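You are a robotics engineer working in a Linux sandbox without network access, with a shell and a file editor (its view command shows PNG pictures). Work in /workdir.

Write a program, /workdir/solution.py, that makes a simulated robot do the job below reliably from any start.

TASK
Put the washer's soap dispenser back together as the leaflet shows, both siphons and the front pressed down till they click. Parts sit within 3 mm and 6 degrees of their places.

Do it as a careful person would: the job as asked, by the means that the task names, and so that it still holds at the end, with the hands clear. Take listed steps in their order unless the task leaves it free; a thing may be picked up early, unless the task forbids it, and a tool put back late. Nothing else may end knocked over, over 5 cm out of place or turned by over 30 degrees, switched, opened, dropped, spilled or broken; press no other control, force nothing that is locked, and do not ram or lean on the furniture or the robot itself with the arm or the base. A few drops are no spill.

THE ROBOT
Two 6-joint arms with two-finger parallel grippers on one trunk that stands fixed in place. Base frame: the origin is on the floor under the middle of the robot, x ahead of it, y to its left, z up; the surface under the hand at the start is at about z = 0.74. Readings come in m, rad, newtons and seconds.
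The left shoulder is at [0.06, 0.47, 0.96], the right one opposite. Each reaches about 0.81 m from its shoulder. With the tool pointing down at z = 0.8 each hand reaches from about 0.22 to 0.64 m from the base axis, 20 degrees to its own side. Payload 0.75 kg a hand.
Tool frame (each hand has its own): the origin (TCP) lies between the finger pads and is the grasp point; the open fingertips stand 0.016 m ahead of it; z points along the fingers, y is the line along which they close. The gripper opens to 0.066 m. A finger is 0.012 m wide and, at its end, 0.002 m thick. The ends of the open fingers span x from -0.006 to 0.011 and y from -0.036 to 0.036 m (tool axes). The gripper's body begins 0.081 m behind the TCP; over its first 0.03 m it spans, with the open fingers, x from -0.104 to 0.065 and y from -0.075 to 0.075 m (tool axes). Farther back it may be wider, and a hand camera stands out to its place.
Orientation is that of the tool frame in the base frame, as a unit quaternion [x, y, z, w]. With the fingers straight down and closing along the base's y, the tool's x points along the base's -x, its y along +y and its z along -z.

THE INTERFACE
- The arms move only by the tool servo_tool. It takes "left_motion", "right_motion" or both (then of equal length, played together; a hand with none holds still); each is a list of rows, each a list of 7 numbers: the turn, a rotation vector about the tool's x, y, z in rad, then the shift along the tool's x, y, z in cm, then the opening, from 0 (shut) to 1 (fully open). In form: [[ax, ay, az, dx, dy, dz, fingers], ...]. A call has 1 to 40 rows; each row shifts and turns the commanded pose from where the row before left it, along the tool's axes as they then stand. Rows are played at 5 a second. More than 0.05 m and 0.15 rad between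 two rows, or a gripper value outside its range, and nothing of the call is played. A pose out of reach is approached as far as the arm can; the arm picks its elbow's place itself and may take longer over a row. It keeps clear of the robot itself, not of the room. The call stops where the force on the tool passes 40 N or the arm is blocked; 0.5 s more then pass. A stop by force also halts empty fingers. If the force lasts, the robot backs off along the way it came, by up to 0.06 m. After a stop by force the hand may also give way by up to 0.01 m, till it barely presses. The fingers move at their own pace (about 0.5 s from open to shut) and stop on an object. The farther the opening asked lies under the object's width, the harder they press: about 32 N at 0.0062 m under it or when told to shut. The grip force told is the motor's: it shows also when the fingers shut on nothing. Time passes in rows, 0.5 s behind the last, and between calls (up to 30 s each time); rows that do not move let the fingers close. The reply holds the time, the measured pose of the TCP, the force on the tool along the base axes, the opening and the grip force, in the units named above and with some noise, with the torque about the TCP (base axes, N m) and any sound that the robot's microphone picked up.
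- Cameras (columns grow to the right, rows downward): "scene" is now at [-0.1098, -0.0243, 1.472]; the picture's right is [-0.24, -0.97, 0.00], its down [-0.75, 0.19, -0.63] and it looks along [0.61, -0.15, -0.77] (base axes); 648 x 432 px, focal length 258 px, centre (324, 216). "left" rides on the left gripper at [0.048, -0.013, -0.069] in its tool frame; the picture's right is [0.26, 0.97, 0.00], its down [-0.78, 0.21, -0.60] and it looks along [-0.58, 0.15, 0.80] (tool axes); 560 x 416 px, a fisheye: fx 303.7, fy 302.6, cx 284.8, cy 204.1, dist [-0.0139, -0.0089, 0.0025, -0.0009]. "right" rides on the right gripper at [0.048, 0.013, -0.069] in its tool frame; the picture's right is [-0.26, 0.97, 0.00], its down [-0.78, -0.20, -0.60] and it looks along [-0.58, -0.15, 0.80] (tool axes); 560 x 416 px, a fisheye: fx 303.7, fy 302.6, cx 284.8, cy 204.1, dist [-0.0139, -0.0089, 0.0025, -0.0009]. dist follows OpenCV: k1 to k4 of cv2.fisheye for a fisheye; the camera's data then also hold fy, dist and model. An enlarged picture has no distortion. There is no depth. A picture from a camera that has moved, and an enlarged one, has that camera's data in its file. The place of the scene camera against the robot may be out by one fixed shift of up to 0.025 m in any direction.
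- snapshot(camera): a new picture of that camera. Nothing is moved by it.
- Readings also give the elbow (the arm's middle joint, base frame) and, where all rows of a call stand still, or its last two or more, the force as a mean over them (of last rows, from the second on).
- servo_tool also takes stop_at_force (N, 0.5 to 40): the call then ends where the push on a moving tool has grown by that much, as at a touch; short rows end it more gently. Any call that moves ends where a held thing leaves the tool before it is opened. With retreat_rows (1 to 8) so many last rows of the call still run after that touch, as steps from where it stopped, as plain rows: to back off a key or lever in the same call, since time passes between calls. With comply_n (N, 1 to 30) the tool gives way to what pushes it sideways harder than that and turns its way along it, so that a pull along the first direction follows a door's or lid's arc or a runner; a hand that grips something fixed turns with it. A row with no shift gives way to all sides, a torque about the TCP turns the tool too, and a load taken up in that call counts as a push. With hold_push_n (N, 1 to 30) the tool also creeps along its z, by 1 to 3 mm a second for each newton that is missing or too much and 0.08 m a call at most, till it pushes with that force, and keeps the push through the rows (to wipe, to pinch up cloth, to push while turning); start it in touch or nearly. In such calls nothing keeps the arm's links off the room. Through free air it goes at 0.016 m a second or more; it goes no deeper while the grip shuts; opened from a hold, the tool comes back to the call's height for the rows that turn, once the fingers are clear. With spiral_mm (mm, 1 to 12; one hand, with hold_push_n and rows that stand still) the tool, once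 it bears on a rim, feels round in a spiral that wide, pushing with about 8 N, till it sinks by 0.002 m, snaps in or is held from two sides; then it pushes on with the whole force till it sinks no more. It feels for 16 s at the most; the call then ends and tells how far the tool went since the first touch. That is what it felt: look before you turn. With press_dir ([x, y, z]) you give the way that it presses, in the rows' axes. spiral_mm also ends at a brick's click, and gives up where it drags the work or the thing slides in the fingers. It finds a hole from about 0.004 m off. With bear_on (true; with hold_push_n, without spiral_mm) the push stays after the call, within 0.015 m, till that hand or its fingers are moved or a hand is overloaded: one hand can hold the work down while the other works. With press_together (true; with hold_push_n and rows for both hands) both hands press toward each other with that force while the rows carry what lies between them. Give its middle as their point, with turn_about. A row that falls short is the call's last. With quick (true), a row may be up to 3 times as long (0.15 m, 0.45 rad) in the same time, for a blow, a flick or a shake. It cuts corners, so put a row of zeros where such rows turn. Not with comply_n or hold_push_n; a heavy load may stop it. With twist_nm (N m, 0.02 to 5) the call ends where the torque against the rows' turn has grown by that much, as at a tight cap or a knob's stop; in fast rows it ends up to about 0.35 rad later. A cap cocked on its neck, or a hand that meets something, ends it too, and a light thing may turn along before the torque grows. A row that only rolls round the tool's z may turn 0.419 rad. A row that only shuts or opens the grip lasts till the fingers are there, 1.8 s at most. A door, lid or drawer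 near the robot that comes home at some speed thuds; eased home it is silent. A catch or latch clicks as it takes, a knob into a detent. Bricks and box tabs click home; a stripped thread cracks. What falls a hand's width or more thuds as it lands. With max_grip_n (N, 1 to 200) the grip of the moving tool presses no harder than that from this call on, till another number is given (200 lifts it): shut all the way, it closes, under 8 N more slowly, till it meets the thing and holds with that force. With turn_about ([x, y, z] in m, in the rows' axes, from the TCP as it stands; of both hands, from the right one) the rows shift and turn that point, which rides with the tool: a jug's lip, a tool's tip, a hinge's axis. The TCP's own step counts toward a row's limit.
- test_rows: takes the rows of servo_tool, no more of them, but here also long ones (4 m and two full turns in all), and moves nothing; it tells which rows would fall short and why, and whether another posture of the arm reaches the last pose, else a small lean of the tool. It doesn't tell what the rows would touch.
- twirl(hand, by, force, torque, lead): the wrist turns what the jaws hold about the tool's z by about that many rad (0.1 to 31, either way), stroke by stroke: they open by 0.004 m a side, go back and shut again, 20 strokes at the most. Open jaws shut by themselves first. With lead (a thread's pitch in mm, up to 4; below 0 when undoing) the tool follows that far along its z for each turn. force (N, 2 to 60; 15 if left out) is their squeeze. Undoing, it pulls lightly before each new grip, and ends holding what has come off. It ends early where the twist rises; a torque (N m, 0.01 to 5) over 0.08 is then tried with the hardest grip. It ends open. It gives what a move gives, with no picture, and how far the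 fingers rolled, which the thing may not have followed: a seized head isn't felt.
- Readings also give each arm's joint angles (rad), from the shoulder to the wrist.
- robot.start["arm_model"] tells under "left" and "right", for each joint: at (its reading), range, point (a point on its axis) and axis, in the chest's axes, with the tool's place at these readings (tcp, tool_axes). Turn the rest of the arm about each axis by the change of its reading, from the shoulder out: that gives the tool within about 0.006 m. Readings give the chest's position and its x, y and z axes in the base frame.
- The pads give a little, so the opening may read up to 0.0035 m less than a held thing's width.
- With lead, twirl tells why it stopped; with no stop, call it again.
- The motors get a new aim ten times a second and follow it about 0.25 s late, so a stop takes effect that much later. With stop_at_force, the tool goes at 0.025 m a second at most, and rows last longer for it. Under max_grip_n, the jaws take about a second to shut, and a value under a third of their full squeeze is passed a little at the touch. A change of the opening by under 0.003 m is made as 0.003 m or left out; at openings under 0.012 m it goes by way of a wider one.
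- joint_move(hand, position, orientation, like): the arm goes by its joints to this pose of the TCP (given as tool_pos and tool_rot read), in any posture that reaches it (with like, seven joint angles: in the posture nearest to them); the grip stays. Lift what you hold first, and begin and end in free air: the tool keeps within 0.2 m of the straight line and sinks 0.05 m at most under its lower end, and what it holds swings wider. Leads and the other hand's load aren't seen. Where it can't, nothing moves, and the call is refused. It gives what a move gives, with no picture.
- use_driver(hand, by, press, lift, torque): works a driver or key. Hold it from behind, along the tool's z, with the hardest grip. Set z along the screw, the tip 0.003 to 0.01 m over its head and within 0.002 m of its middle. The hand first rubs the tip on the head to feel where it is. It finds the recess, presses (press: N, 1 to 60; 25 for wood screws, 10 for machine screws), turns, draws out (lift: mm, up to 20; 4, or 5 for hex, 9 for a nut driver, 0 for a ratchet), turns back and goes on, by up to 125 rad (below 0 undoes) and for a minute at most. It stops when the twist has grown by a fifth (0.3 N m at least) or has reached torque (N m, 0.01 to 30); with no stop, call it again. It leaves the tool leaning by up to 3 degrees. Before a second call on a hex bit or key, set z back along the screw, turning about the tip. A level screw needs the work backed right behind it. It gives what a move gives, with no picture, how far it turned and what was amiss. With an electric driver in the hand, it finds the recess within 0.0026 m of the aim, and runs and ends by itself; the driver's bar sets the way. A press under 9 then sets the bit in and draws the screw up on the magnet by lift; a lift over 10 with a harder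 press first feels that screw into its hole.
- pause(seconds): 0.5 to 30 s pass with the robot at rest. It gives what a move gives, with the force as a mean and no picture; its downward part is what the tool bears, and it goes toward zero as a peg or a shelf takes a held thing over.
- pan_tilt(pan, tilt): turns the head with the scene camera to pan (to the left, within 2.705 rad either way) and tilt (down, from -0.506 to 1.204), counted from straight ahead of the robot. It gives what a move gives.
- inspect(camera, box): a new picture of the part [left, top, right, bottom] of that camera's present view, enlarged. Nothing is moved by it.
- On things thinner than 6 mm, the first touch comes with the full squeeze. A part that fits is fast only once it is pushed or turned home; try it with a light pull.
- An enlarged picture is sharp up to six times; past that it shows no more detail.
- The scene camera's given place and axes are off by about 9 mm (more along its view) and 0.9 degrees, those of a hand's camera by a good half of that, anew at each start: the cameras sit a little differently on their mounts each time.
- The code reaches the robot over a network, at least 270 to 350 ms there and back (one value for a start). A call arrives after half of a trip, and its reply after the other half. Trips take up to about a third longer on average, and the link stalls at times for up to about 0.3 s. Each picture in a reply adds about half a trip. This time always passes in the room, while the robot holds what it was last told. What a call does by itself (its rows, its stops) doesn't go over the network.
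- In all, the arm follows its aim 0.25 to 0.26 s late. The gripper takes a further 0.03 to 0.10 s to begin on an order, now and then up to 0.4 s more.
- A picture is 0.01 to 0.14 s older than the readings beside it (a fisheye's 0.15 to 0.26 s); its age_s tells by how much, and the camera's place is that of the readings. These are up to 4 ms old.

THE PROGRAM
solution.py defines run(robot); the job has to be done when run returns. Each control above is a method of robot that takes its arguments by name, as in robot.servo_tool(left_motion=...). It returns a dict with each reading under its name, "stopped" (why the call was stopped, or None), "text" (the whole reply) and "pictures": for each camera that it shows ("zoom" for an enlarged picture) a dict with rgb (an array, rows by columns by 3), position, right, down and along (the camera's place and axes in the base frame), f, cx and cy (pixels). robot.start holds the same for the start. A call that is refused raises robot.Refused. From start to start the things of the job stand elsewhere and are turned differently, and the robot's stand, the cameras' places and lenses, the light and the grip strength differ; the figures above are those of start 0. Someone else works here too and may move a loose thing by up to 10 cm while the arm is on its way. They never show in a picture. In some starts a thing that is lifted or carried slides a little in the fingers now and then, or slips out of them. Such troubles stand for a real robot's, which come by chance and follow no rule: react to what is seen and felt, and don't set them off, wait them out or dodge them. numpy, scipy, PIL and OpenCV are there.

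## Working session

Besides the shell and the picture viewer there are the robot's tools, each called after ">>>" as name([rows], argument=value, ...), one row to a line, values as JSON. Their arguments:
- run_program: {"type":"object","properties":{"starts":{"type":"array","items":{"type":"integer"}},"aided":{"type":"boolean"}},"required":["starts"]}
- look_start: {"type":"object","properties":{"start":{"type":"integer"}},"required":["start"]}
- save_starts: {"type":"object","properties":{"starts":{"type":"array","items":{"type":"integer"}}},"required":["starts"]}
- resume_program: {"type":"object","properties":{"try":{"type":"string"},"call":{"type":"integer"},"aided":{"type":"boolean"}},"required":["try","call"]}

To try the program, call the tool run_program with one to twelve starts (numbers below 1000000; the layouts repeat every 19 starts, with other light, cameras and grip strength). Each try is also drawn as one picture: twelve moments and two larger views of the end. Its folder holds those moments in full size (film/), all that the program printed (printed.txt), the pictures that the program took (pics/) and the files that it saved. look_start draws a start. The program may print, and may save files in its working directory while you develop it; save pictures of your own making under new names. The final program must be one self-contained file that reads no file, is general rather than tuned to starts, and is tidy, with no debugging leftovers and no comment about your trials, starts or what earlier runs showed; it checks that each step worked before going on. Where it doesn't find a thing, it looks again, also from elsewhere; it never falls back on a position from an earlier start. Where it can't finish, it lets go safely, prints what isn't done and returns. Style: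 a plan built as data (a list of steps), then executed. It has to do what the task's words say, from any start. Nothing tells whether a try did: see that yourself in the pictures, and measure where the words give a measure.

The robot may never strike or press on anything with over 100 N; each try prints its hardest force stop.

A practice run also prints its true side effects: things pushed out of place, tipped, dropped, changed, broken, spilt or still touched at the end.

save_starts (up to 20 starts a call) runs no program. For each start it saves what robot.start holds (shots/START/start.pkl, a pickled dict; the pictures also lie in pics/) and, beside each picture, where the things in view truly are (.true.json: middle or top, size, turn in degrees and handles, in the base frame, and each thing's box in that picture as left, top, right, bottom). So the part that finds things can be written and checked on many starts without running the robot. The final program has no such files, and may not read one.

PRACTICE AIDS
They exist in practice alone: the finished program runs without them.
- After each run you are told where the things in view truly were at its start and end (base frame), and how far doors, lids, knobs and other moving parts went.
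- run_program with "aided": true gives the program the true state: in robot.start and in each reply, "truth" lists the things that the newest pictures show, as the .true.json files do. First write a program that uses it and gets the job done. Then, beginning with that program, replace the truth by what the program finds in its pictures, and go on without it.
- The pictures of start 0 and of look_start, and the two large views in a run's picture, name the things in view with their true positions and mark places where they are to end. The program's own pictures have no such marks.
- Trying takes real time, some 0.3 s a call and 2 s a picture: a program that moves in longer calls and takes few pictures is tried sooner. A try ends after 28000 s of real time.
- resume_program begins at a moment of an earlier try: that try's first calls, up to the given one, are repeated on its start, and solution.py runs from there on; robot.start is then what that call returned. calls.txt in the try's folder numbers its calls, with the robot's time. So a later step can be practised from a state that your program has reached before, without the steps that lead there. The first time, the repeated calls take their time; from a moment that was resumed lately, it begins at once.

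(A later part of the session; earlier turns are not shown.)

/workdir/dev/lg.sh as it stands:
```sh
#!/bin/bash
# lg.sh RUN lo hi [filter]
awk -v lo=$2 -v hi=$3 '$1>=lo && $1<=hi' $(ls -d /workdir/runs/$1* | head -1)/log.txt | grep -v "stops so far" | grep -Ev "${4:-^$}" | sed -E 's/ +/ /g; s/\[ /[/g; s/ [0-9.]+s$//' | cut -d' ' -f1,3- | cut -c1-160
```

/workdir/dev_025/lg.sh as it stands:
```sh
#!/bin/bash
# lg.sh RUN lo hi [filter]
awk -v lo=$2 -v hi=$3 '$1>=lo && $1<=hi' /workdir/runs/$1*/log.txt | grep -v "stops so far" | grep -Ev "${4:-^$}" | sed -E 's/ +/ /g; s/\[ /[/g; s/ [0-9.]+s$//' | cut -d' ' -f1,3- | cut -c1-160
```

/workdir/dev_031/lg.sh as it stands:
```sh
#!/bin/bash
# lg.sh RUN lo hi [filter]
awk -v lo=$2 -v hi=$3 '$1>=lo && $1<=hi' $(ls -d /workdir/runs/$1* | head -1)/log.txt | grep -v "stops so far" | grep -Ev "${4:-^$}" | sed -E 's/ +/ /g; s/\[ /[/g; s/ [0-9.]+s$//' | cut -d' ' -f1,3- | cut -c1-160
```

```bash
cd /workdir; cat > dev/dr.sh <<'E'
#!/bin/bash
for r in /workdir/runs/$1*; do echo "## $r"; grep -E "DROPPED|SEARCHED|TRUTH|TROUBLE|choose|hand_over|press |Error" $r/log.txt | sed -E 's/^ *//; s/ +/ /g; s/!! TROUBLE/!!/; s/hold \[[^]]*\]//; s/ siphon//' | cut -d' ' -f1,3- | awk '/DROPPED/{on=1; next} /has slipped out/{next} /press/{if(on) print; on=0; next} on||/!!/{k=$0; sub(/^[0-9]+ /,"",k); if(!(k in s)) print; s[k]=1}' | cut -c1-110; done
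E
dev/dr.sh 033_start8 | tail -n +6; dev/lg.sh 033_start11 140 175 "grip|find |second" | cut -c1-230 | head -40; grep -n "   >" runs/033_start11/log.txt | sed -n 1,400p | cut -c1-330 | grep -v snap | sed -n '1,3p;12,14p;22,24p'
```

```text
120 SEARCHED (343.6 -53.9 760.5) yaw -8.9 tilt 115.0
121 TRUTH bleach [356. -60. 759.] 175.0 64
121 choose right tab False thick 14.0  tool (336.4 -52.8 774.4) yaw -8.3 tilt 5.0
134 !! the right hand has missed the bleach
142 SEARCHED (343.7 -53.7 760.4) yaw 81.0 tilt 114.9
143 choose right tab False thick 14.0  tool (336.5 -52.5 774.3) yaw -8.4 tilt 5.1
172 SEARCHED (343.8 -52.2 761.1) yaw -9.7 tilt 114.9
173 TRUTH bleach [356. -59. 759.] 174.0 64
173 choose right tab False thick 14.0  tool (322.5 -48.7 777.8) yaw 171.0 tilt 5.1
202 SEARCHED (344.7 -51.4 760.9) yaw -10.5 tilt 115.0
203 TRUTH bleach [357. -58. 759.] 174.0 64
203 choose right tab False thick 14.0  tool (332.5 -49.3 774.9) yaw 170.4 tilt 7.0
216 !! the bleach is not where it was
224 SEARCHED (344.6 -51.4 761.5) yaw -10.5 tilt 115.0
225 choose right tab False thick 14.0  tool (333.8 -49.4 776.9) yaw -9.6 tilt 19.0
240 choose right tab True thick 6.0  tool (416.4 -230.3 804.4) yaw 155.5 tilt 14.0
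268 SEARCHED (240.2 -120.5 755.8) yaw 165.3 tilt 63.3
269 TRUTH softener [ 239. -125. 759.] 169.0 64
269 choose None
269 !! no hand can take the softener where it lies
274 SEARCHED (240.2 -120.6 756.2) yaw 165.1 tilt 63.2
280 SEARCHED (240.2 -120.6 755.6) yaw 165.4 tilt 63.2
286 SEARCHED (240.1 -120.4 756.0) yaw 165.1 tilt 63.1
292 SEARCHED (240.0 -120.6 755.8) yaw 165.3 tilt 63.2
293 choose right tab True thick 27.6  tool (397.1 -342.4 806.1) yaw -91.5 tilt 35.8
318 SEARCHED (434.8 7.1 771.4) yaw -4.1 tilt 142.4
319 TRUTH divider [394. 12. 795.] 2.0 162
319 choose right tab False thick 58.0  tool (423.9 8.3 796.8) yaw -14.0 tilt 13.9
322 choose right tab False thick 58.0  tool (415.6 -4.7 792.1) yaw -8.3 tilt 7.0
342 !! the right hand has not got round the divider
344 choose right tab False thick 58.0  tool (421.1 10.8 791.8) yaw -13.1 tilt 13.8
362 !! the divider is not where it was
369 SEARCHED (424.4 17.7 771.2) yaw 18.4 tilt 147.7
370 TRUTH divider [394. 18. 795.] 2.0 162
370 choose right tab False thick 58.0  tool (409.0 16.3 796.5) yaw 172.4 tilt 10.5
374 choose right tab False thick 58.0  tool (383.5 14.1 803.5) yaw -175.2 tilt 7.5
431 SEARCHED (428.9 24.1 761.7) yaw 44.1 tilt 148.5
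432 TRUTH divider [394. 17. 795.] 2.0 162
432 choose right tab False thick 58.0  tool (414.6 19.1 787.2) yaw 175.9 tilt 13.9
436 choose right tab False thick 58.0  tool (376.2 29.8 797.3) yaw -174.6 tilt 7.7
490 SEARCHED (423.1 12.8 766.7) yaw 79.4 tilt 141.6
491 choose right tab False thick 58.0  tool (417.8 1.9 790.3) yaw 4.6 tilt 24.8
495 choose right tab True thick 18.0  tool (393.8 -418.0 821.7) yaw 0.0 tilt 0.7
525 SEARCHED (330.9 -320.6 754.9) yaw -102.5 tilt 90.7
526 TRUTH front [ 324. -323. 766.] 1.0 90
526 !! no hand can take the front where it lies
531 SEARCHED (331.2 -320.3 755.8) yaw 96.0 tilt 88.3
537 SEARCHED (330.9 -320.3 756.0) yaw 96.0 tilt 88.3
543 SEARCHED (331.0 -320.3 755.8) yaw 96.0 tilt 88.3
549 SEARCHED (330.9 -320.5 755.9) yaw 95.9 tilt 88.2
140 move (224.0 -277.6 881.2) yaw 0.0 tilt 0.0 bend 2.35 miss [-0.9 -0.1 0.3] mm [0.1 0.3 0.2] deg
142 move (420.0 -380.0 1020.0) yaw 0.0 tilt 0.0 bend 1.64 miss [-3.7 1.1 -2.1] mm [0.7 0.8 0.9] deg
142 SEARCHED (205.1 -278.5 754.2) yaw 164.7 tilt 138.7
143 TRUTH bleach siphon [199. -275. 763.] -14.0 138
143 == put_in bleach siphon
143 choose right tab False thick 14.0 hold [0. 9. 5.6] tool (203.0 -286.2 777.0) yaw 76.2 tilt 6.7
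145 move (204.1 -279.5 863.5) yaw 76.2 tilt 6.7 bend 2.36 miss [-0.7 -0.9 1.2] mm [-0. -0.1 0.3] deg
148 > right hand out of reach, approached as far as the arm can: row 3 (row 3: the arm would meet the robot's body; short by 0.005 m and 0.0 rad)
148 !! TROUBLE something is under the right hand
148 == recover
149 move (202.3 -281.0 863.5) yaw 76.8 tilt 6.7 bend 2.32 miss [0.1 -0.1 31.5] mm [-0.1 -0.1 0.7] deg
150 move (420.0 -380.0 1020.0) yaw 0.0 tilt 0.0 bend 1.54 miss [-3.1 1.2 30.3] mm [0.9 0.7 1. ] deg
154 move (555.6 -15.3 866.5) yaw 0.0 tilt 40.0 bend 0.51 miss [-0.5 -0.8 23.6] mm [-1. 1. 0.3] deg
156 move (420.0 -380.0 1020.0) yaw 0.0 tilt 0.0 bend 1.54 miss [-2.6 1.2 29.3] mm [1. 0.8 0.9] deg
160 move (307.5 -350.0 960.0) yaw 0.0 tilt 0.0 bend 2.05 miss [-1.1 -0.8 32. ] mm [0.8 0.4 0.7] deg
162 move (420.0 -380.0 1020.0) yaw 0.0 tilt 0.0 bend 1.54 miss [-3.2 1.8 29.5] mm [1. 1.1 1. ] deg
164 move (307.5 -100.0 960.0) yaw 0.0 tilt 0.0 bend 1.35 miss [-0.8 -0.9 31. ] mm [-0.1 0.2 0.3] deg
166 move (420.0 -380.0 1020.0) yaw 0.0 tilt 0.0 bend 1.54 miss [-2.2 1.9 29.6] mm [0.6 0.7 1. ] deg
168 move (224.9 -272.2 881.2) yaw 0.0 tilt 0.0 bend 2.28 miss [-0.8 -0.7 33.6] mm [0.3 0.2 0.3] deg
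170 move (420.0 -380.0 1020.0) yaw 0.0 tilt 0.0 bend 1.55 miss [-2.8 1.9 29.6] mm [0.9 0.6 1. ] deg
170 SEARCHED (206.3 -279.2 751.7) yaw 163.6 tilt 138.6
171 TRUTH bleach siphon [199. -275. 763.] -14.0 138
171 == put_in bleach siphon
171 choose right tab False thick 14.0 hold [0. 4.3 0.4] tool (202.3 -293.7 775.3) yaw -103.6 tilt 6.7
173 move (202.8 -286.9 864.3) yaw -103.6 tilt 6.7 bend 2.34 miss [0.2 0.5 32.2] mm [0.2 -0.2 0.6] deg
157:122   367      > heard: thud
203:148   461      > right hand out of reach, approached as far as the arm can: row 3 (row 3: the arm would meet the robot's body; short by 0.005 m and 0.0 rad)
360:240   856      > right hand out of reach, approached as far as the arm can: row 1 (row 1: the arm is stretched; short by 0.012 m and 0.0 rad)
413:269   930      > right hand out of reach, approached as far as the arm can: row 1 (row 1: joint 2 at its end (1 is at the shoulder); short by 0.02 m and 0.105 rad)
420:273   941      > right hand out of reach, approached as far as the arm can: row 1 (row 1: joint 2 at its end (1 is at the shoulder); short by 0.004 m and 0.0 rad)
423:275   943      > right hand out of reach, approached as far as the arm can: row 1 (row 1: joint 2 at its end (1 is at the shoulder); short by 0.039 m and 0.105 rad)
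480:302  1026      > right hand out of reach, approached as far as the arm can: row 1 (row 1: joint 2 at its end (1 is at the shoulder); short by 0.044 m and 0.07 rad)
483:304  1028      > right hand out of reach, approached as far as the arm can: row 1 (row 1: joint 2 at its end (1 is at the shoulder); short by 0.042 m and 0.105 rad)
486:305  1029      > right hand out of reach, approached as far as the arm can: row 1 (row 1: joint 2 at its end (1 is at the shoulder); short by 0.018 m and 0.0 rad)
```

```bash
cd /workdir; grep -n "^ *148\b" -A3 runs/033_start11/calls.txt | cut -c1-400 | head; ls runs/033_start8/v1[12]*.jpg runs/033_start8/v3[1-4]*.jpg runs/033_start9/v3*.jpg | tr '\n' ' ' | sed 's/runs.033_//g'; dev/lg.sh 033_start8 114 121 "grip|move"; dev/dr.sh 033_start9 | tail -22
```

```text
148:148 461.1 s servo_tool
149-149 463.4 s servo_tool
150-150 469.5 s servo_tool
151-151 469.9 s inspect
start8/v116.jpg start8/v119.jpg start8/v124.jpg start8/v128.jpg start8/v314.jpg start8/v317.jpg start8/v322.jpg start8/v325.jpg start8/v331.jpg start8/v337.jpg start8/v340.jpg start8/v342.jpg start8/v347.jpg start9/v301.jpg start9/v306.jpg start9/v309.jpg start9/v313.jpg start9/v315.jpg start9/v317.jpg start9/v325.jpg start9/v329.jpg start9/v339.jpg start9/v349.jpg start9/v359.jpg start9/v369.jpg start9/v389.jpg start9/v394.jpg start9/v397.jpg start9/v399.jpg 116 find bleach siphon q0.75 m2.89 (360.9 -60.3 715.6) yaw -6.6 tilt 0.9 scan
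116 find bleach siphon q0.79 m2.84 (330.7 -56.5 763.1) yaw 82.4 tilt 114.6 scan
116 find bleach siphon q0.79 m2.82 (330.6 -56.7 763.2) yaw -6.9 tilt 114.6 scan
120 find bleach siphon q0.56 m2.16 (318.5 -50.2 772.6) yaw -8.9 tilt 115.1 scan
120 find bleach siphon q0.54 m2.13 (318.4 -50.2 772.4) yaw 81.3 tilt 115.0 scan
120 find bleach siphon q0.35 m1.77 (325.9 -45.6 739.9) yaw 1.5 tilt 53.2 scan
120 second_look 2.50 t115 2.49 t115 2.48 t115 2.48 t115
120 SEARCHED (343.6 -53.9 760.5) yaw -8.9 tilt 115.0
121 TRUTH bleach siphon [356. -60. 759.] 175.0 64
121 == put_in bleach siphon
121 choose right tab False thick 14.0 hold [-9.5 0. 15.5] tool (336.4 -52.8 774.4) yaw -8.3 tilt 5.0
138 choose right tab False thick 14.0  tool (435.2 -55.3 776.2) yaw -173.4 tilt 5.5
150 !! the right hand has not got round the bleach
153 choose right tab False thick 14.0  tool (442.3 -52.6 782.6) yaw 7.0 tilt 5.6
208 press clicked True after 8
234 SEARCHED (379.5 -200.7 763.0) yaw 125.5 tilt 56.8
235 TRUTH softener [ 376. -200. 768.] 129.0 55
235 choose right tab True thick 6.0  tool (366.2 -182.2 780.7) yaw 125.6 tilt 21.8
273 press clicked True after 7
302 SEARCHED (314.5 -331.4 750.4) yaw -19.9 tilt 90.3
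303 TRUTH divider [ 316. -323. 749.] -24.0 88
303 choose right tab False thick 58.0  tool (301.8 -325.9 763.9) yaw -26.0 tilt 19.6
306 choose right tab False thick 58.0  tool (295.5 -324.8 758.9) yaw -26.7 tilt 7.1
329 !! the divider is not where it was
386 choose right tab True thick 18.0  tool (376.3 -410.1 818.9) yaw 0.2 tilt 0.4
452 SEARCHED (663.4 -47.7 758.6) yaw -10.0 tilt 82.4
453 TRUTH front [195. -43. 780.] 1.0 180
453 choose None
453 !! no hand can take the front where it lies
501 SEARCHED (663.3 -47.4 760.2) yaw -9.6 tilt 82.6
546 SEARCHED (673.1 10.1 755.5) yaw -9.5 tilt 88.3
591 SEARCHED (661.5 -51.3 772.0) yaw -9.6 tilt 85.8
636 SEARCHED (670.2 7.0 763.4) yaw -8.5 tilt 86.2
```

```bash
cd /workdir; cat > dev/mx.py <<'E'
"""mx.py cols size RUN:n,n ...: sheet of overlays from several runs"""
import sys,glob,cv2,numpy as np
cols,n=int(sys.argv[1]),int(sys.argv[2]); ims=[]
for a in sys.argv[3:]:
    run,ns=a.split(':'); run=sorted(glob.glob('/workdir/runs/'+run+'*'))[0]
    for k in ns.split(','):
        im=cv2.imread(f'{run}/v{int(k):03d}.jpg'); s=n/im.shape[1]; im=cv2.resize(im,None,fx=s,fy=s,interpolation=cv2.INTER_AREA if s<1 else cv2.INTER_CUBIC); ims.append(im)
rows=[]
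for i in range(0,len(ims),cols):
    r=ims[i:i+cols]; h=max(x.shape[0] for x in r); row=np.hstack([np.pad(x,((0,h-x.shape[0]),(0,0),(0,0))) for x in r]); rows.append(np.pad(row,((0,0),(0,cols*n-row.shape[1]),(0,0))))
cv2.imwrite('/tmp/a.jpg',np.vstack(rows))
E
python3 dev/mx.py 4 400 033_start8:116,119,124,128,314,317,322,340 033_start9:317,325,329,339
```

```text
(no output)
```

View /tmp/a.jpg

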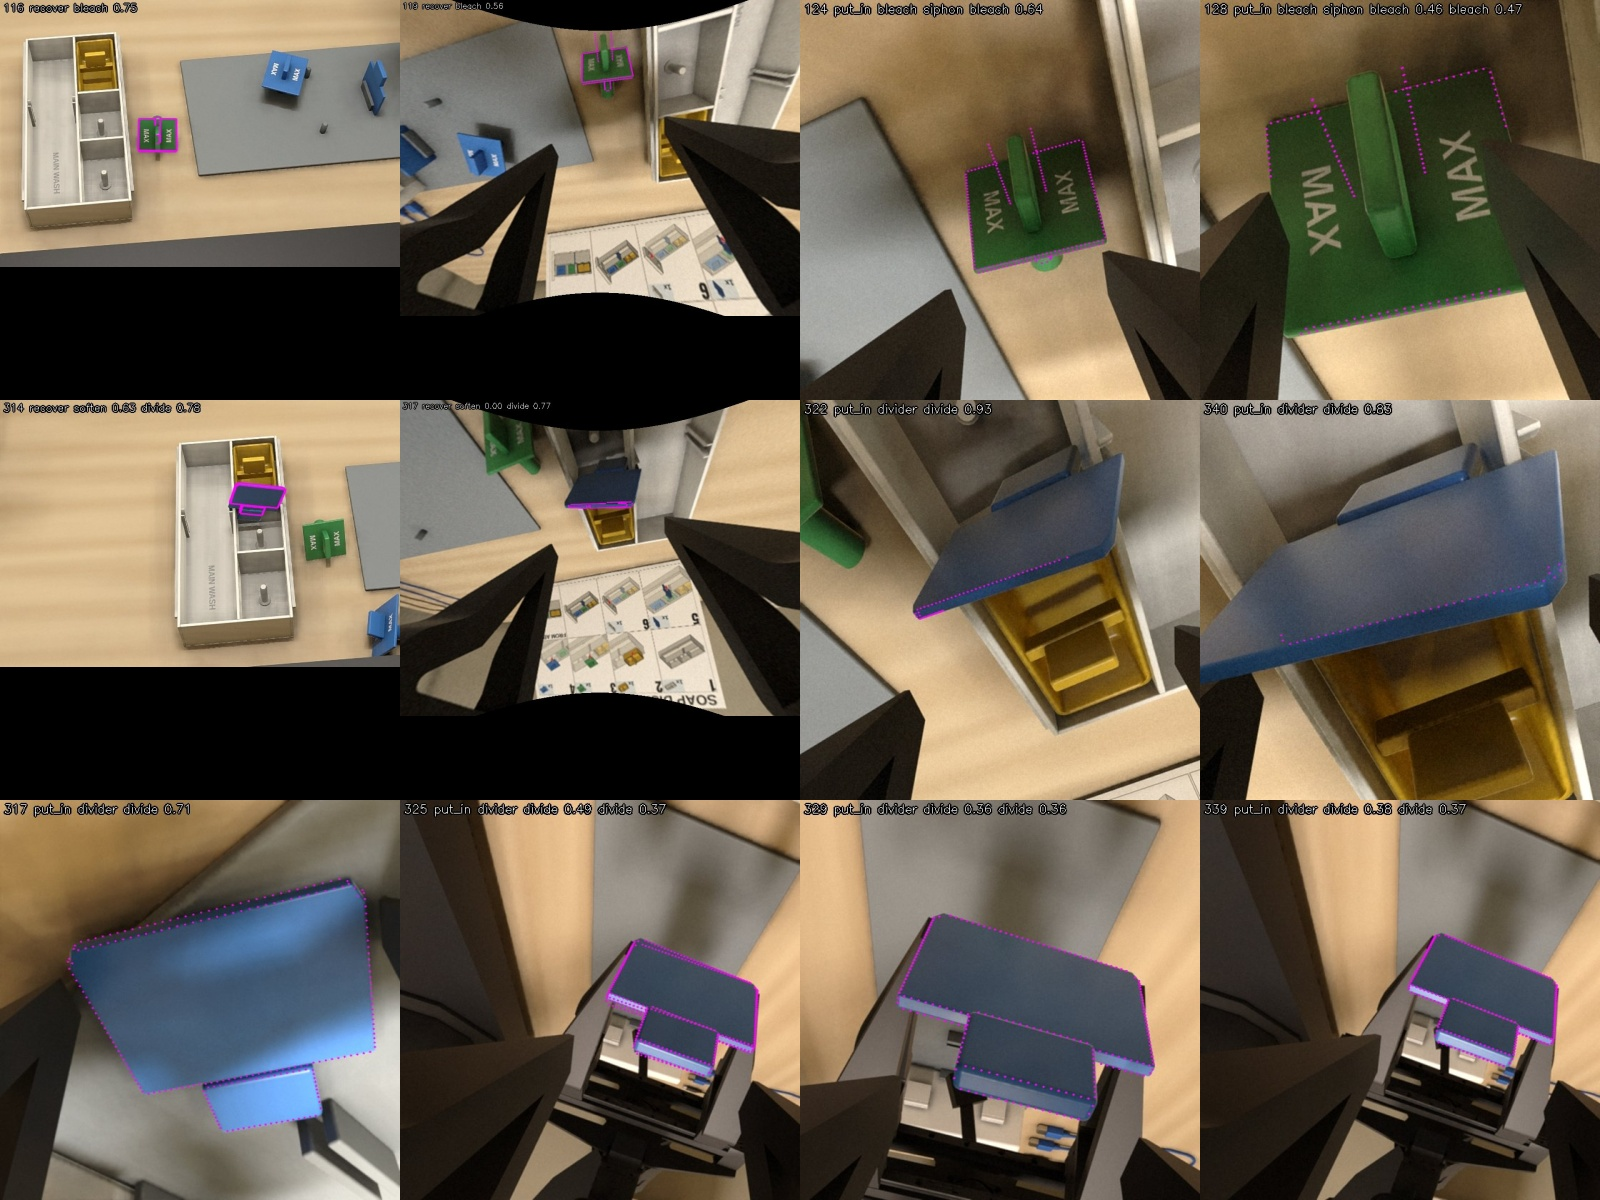

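```bash
cd /workdir/dev; ls; wc -l p*.py; cat mk.py
```

```text
bundle.py
dbg.py
dr.sh
lg.sh
lib.py
mk.py
mx.py
old_p7_v1.txt
p1_geom.py
p2_shape.py
p3_view.py
p4_chain.py
p5_arm.py
p6_things.py
p7_job.py
sh.py
sm.py
t1.py
t10.py
t11.py
t12.py
t13.py
t14.py
t15.py
t16.py
t17.py
t18.py
t19.py
t2.py
t20.py
t21.py
t22.py
t23.py
t24.py
t25.py
t26.py
t27.py
t28.py
t29.py
t3.py
t30.py
t31.py
t32.py
t33.py
t34.py
t35.py
t36.py
t37.py
t38.py
t3m.py
t4.py
t5.py
t6.py
t7.py
t8.py
t9.py
x_collect.py
x_drop.py
x_peek.py
   75 p1_geom.py
  147 p2_shape.py
  239 p3_view.py
   37 p4_chain.py
  283 p5_arm.py
   30 p6_things.py
  680 p7_job.py
 1491 total
"""mk.py [final | RUN CALL]: builds solution.py"""
import sys,glob,pickle,base64,zlib,os,re
D=os.path.dirname(os.path.abspath(__file__))
src=''.join(open(f).read() for f in sorted(glob.glob(D+'/p[0-9]_*.py')))
a=[x for x in sys.argv[1:] if x[0]!='+']; extra=[x[1:] for x in sys.argv[1:] if x[0]=='+']
if a[:1]!=['final']:
    res=''
    if a:
        st=pickle.load(open(f'{D}/../runs/{a[0]}/start.pkl','rb'))
        res=base64.b64encode(zlib.compress(pickle.dumps((st,int(a[1]),pickle.load(open(f'{D}/../runs/{a[0]}/state{int(a[1]):03d}.pkl','rb')))))).decode()
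    src+=open(D+'/dbg.py').read()+'_RESUME = %r\n'%res
    for x in extra: src+=open(f'{D}/x_{x}.py').read() if '=' not in x else x+'\n'
compile(src,'s','exec'); open(D+'/../solution.py','w').write(src)
```

```bash
cd /workdir/dev; cat p1*.py p2*.py
```

```text
import collections
import functools
import itertools

import cv2
import numpy as np
from scipy.spatial.transform import Rotation

MM = 1e-3
DEG = np.pi / 180
DOWN = np.diag([-1., 1, -1, 1])     # the tool with its fingers straight down


# ---------------------------------------------------------------- poses (4 x 4)

def pose(xyz=(0, 0, 0), turn=(0, 0, 0)):
    out = np.eye(4)
    out[:3, :3] = Rotation.from_rotvec(turn).as_matrix()
    out[:3, 3] = xyz
    return out


def flat(x, y, z, yaw):
    return pose((x, y, z), (0, 0, yaw))


def inv(T):
    out = np.eye(4)
    out[:3, :3] = T[:3, :3].T
    out[:3, 3] = -T[:3, :3].T @ T[:3, 3]
    return out


def apply(T, points):
    return np.asarray(points, float) @ T[:3, :3].T + T[:3, 3]


def rotvec(R):
    return Rotation.from_matrix(R[:3, :3]).as_rotvec()


def gap(A, B):
    """Shift and turn that take pose A to pose B, along the axes they are given in."""
    return np.r_[B[:3, 3] - A[:3, 3], rotvec(B[:3, :3] @ A[:3, :3].T)]


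def nudge(T, d):
    """Pose T shifted by d[:3] and turned about its own origin by d[3:]."""
    turn = Rotation.from_rotvec(d[3:] if len(d) > 3 else (0, 0, 0)) * Rotation.from_matrix(T[:3, :3])
    return pose(T[:3, 3] + d[:3], turn.as_rotvec())


def lifted(T, dz):
    return nudge(T, np.array([0, 0, dz]))


def aligned(old, new):
    """The turn that takes the directions old to the directions new."""
    return pose(turn=Rotation.align_vectors(new, old)[0].as_rotvec())


def yaw_of(T):
    return np.arctan2(T[1, 0] - T[0, 1], T[0, 0] + T[1, 1])


def tilt_of(T):
    return np.arccos(np.clip(T[2, 2], -1, 1))


def wrap(angle):
    return (angle + np.pi) % (2 * np.pi) - np.pi


def unit(v):
    return v / (np.linalg.norm(v, axis=-1, keepdims=True) + 1e-12)


# ---------------------------------------------------------------- shapes

class Shape:
    """A rigid thing made of boxes and upright rods (mm), with points along its edges.

    A box is (x0, x1, y0, y1, z0, z1, edge radius, or 0 where it shows no edges), a rod (x, y, radius, z0, z1).
    A tub has rounded corners, and a first box that narrows by the draft towards its foot.
    """

    def __init__(self, colour, boxes, rods=(), step=2.0, least=2, corner=0.0, draft=0.0):
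        self.colour = colour
        boxes = np.array(boxes, float) * MM
        self.rods = np.array(rods, float).reshape(-1, 5) * MM
        cores = [(x - .7 * r, x + .7 * r, y - .7 * r, y + .7 * r, z0, z1) for x, y, r, z0, z1 in self.rods]
        solids = np.vstack([boxes[:, :6], np.reshape(cores, (-1, 6))])
        self.low, self.high = solids[:, 0::2], solids[:, 1::2]
        self.bounds = np.array([self.low.min(0), self.high.max(0)])
        self.middle = self.bounds.mean(0)
        self.corners = np.array([c for box in zip(self.low, self.high) for c in itertools.product(*zip(*box))])
        rows = []
        for box in boxes[boxes[:, 6] > 0]:
            rows += self._box_edges(box, step * MM, least, corner * MM)
        for x, y, r, z0, z1 in self.rods:
            for z in np.arange(z0 + 3 * MM, z1 - 3 * MM, step * MM):
                for side in (1, -1):
                    rows.append([x, y, z, 0, 0, 1, side, 0, 0, 0, 0, 0, r, 2])
        rows = np.array(rows)
        self.point, self.tangent, self.face_a, self.face_b = (rows[:, i:i + 3] for i in (0, 3, 6, 9))
        self.radius, self.kind = rows[:, 12], rows[:, 13]
        self.narrowing = np.sign(self.point) * [1, 1, 0] * draft * MM * np.maximum(0, 1 - self.point[:, 2:] / boxes[0, 5])

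    def _box_edges(self, box, step, least, corner):
        """Rows of point, tangent, two face normals, radius and kind (0 ridge, 1 groove)."""
        low, high, radius, eye, rows = box[0:6:2], box[1:6:2], box[6], np.eye(3), []
        for k, sa, sb in itertools.product(range(3), (-1, 1), (-1, 1)):
            i, j = (k + 1) % 3, (k + 2) % 3
            span = high[k] - low[k] - 2 * radius
            if span < 2 * MM:
                continue
            count = max(least if span > 5 * MM else 2, int(span / step))
            points = np.tile(np.where(sa * eye[i] + sb * eye[j] > 0, high, low), (count, 1))
            points[:, k] = low[k] + radius + span * (np.arange(count) + .5) / count
            a, b = sa * eye[i], sb * eye[j]
            both, only_a, only_b = (self.holds(points + 0.2 * MM * d) for d in (a + b, a - b, b - a))
            rounded = (self.bounds[1] - self.middle - np.abs(points - self.middle))[:, :2].max(1) < corner - 1e-6
            r = corner if k == 2 and rounded.all() else radius
            for p, ab, oa, ob in zip(*(v[~rounded | (k == 2)] for v in (points, both, only_a, only_b))):
                if not (ab or oa or ob):
                    rows.append([*(p - r * (a + b)), *eye[k], *a, *b, r, 0])
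                elif ab and oa != ob:
                    rows.append([*p, *eye[k], *(-a if oa else a), *(b if oa else -b), 0, 1])
        return rows

    def holds(self, points, margin=0.0):
        p = points[:, None]
        return ((p > self.low - margin) & (p < self.high + margin)).all(2).any(1)

    def meets(self, other, at, margin=0.0):
        """Whether another shape, at that pose in this one's frame, comes within the margin."""
        return any(a.holds(apply(T, np.vstack([b.point, b.corners])), margin).any() for a, b, T in ((self, other, at), (other, self, inv(at))))

    def bottom(self, T):
        return apply(T, self.corners)[:, 2].min()

    def blocks(self, points, eye, margin=0.0):
        """Whether the thing lies between each point and the eye."""
        ray = (eye - points)[:, None]
        ray = np.where(np.abs(ray) < 1e-9, 1e-9, ray)
        t0, t1 = (self.low - margin - points[:, None]) / ray, (self.high + margin - points[:, None]) / ray
        enter, leave = np.minimum(t0, t1).max(2), np.maximum(t0, t1).min(2)
        return ((enter < leave) & (leave > 0) & (enter < 1)).any(1)

    def edges(self, eye, every=1):
        """Edge points seen from the eye: place, tangent, a direction to one side, and which side is the thing's."""
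        p, t, a, b, r, kind = (v[::every] for v in (self.point, self.tangent, self.face_a, self.face_b, self.radius, self.kind))
        sight = unit(eye - p)
        glossy = (kind == 0) & (np.maximum((sight * a).sum(1), (sight * b).sum(1)) < .2)
        sight = unit(sight - t * (sight * t).sum(1, keepdims=True))
        across = np.cross(t, sight)
        facing_a, facing_b = (sight * a).sum(1), (sight * b).sum(1)
        outline = (kind == 2) | (kind == 0) & ((facing_a > 0) != (facing_b > 0))
        crease = (kind < 2) & (facing_a > .08) & (facing_b > .08) & (r < 2 * MM)
        side = np.where(kind == 2, a[:, 0], np.sign((across * (a + b)).sum(1)))
        out = np.where(outline[:, None], across * side[:, None], unit(a + b))
        place = p + r[:, None] * out
        probe = np.where((kind == 0)[:, None], p + (r[:, None] + .1 * MM) * (a + b), place + .2 * MM * out)
        keep = np.flatnonzero(outline | crease)
        keep = keep[~self.blocks(probe[keep], eye)]
        inward = np.where(outline[:, None], -out, np.where((a[:, 2] > b[:, 2])[:, None], -b, -a))
        if self.colour == "white":
            top = np.maximum(a[:, 2] * (facing_a > .1), b[:, 2] * (facing_b > .1)) > .5
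            signed = (top & (kind == 0))[keep]
        elif self.colour == "grey":
            signed = np.zeros(len(keep), bool)
        else:
            behind = probe[keep] + 3 * (probe[keep] - eye)
            signed = (outline & ~glossy & (p[:, 2] > 5 * MM))[keep] & ~self.blocks(behind, probe[keep] + .3 * MM * out[keep])
        return (place - self.narrowing[::every])[keep], t[keep], inward[keep], signed


class Fingers:
    """The two wedge-shaped fingers at an opening, in the tool's frame."""

    colour = "black"
    middle = np.zeros(3)
    TIP = np.array([-1.3, 8.3, -.2, 1.8]) * MM       # x from, x to, y from, y to at the very end
    ROOT = np.array([-14.4, 15.4, 3.5, 18]) * MM     # the same, 36 mm farther back

    def __init__(self, width):
        self.width = width

    def ring(self, side, z, grow=0.0):
        """The four corners of a finger's cross-section."""
        x0, x1, y0, y1 = self.TIP + (self.ROOT - self.TIP) * (16 * MM - z) / (36 * MM) + grow * np.array([-1, 1, -1, 1])
        return np.array([[x, side * (self.width / 2 + y), z] for x, y in ((x0, y0), (x1, y0), (x1, y1), (x0, y1))])

    def hulls(self, grow):
        return [np.vstack([self.ring(side, 16 * MM + grow, grow), self.ring(side, -20 * MM, grow),
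                           self.ring(side, -50 * MM, grow + 2 * MM)]) for side in (1, -1)]

    def edges(self, eye, every=1):
        rows = []
        for side in (1, -1):
            tip, root = self.ring(side, 16 * MM), self.ring(side, -12 * MM)
            corners = np.vstack([tip, root])
            for a, b in [(tip[k], end[j]) for k in range(4) for end, j in ((root, k), (tip, k - 1))]:
                normal = unit(np.cross(b - a, eye - a))
                heights = (corners - a) @ normal
                if heights.min() > -1e-6 or heights.max() < 1e-6:
                    count = int(np.linalg.norm(b - a) / (.6 * MM))
                    for s in (np.arange(1, count - 1) + .5) / count:
                        rows.append([*(a + s * (b - a)), *unit(b - a), *(normal * np.sign(heights.mean()))])
        rows = np.array(rows)[::every]
        return rows[:, :3], rows[:, 3:6], rows[:, 6:], np.ones(len(rows), bool)


@functools.lru_cache(None)
def gripper(opening):
    """The room that a hand needs: its fingers as stairs of boxes, then its camera, body and wrist with some to spare."""
    boxes = [(25, 77, -42, 42, -70, -48, .1), (-114, 77, -85, 85, -125, -70, .1), (-55, 55, -55, 55, -230, -125, .1)]
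    steps = np.array([16, 13, 9, 3, -6, -20, -42, -70]) * MM
    for side, (front, back) in itertools.product((1, -1), zip(steps, steps[1:])):
        corners = np.vstack([Fingers(opening).ring(side, z) for z in (front, back)]) / MM
        boxes.append((*np.c_[corners.min(0), corners.max(0)].ravel(), .1))
    return Shape("black", boxes, step=5)
```

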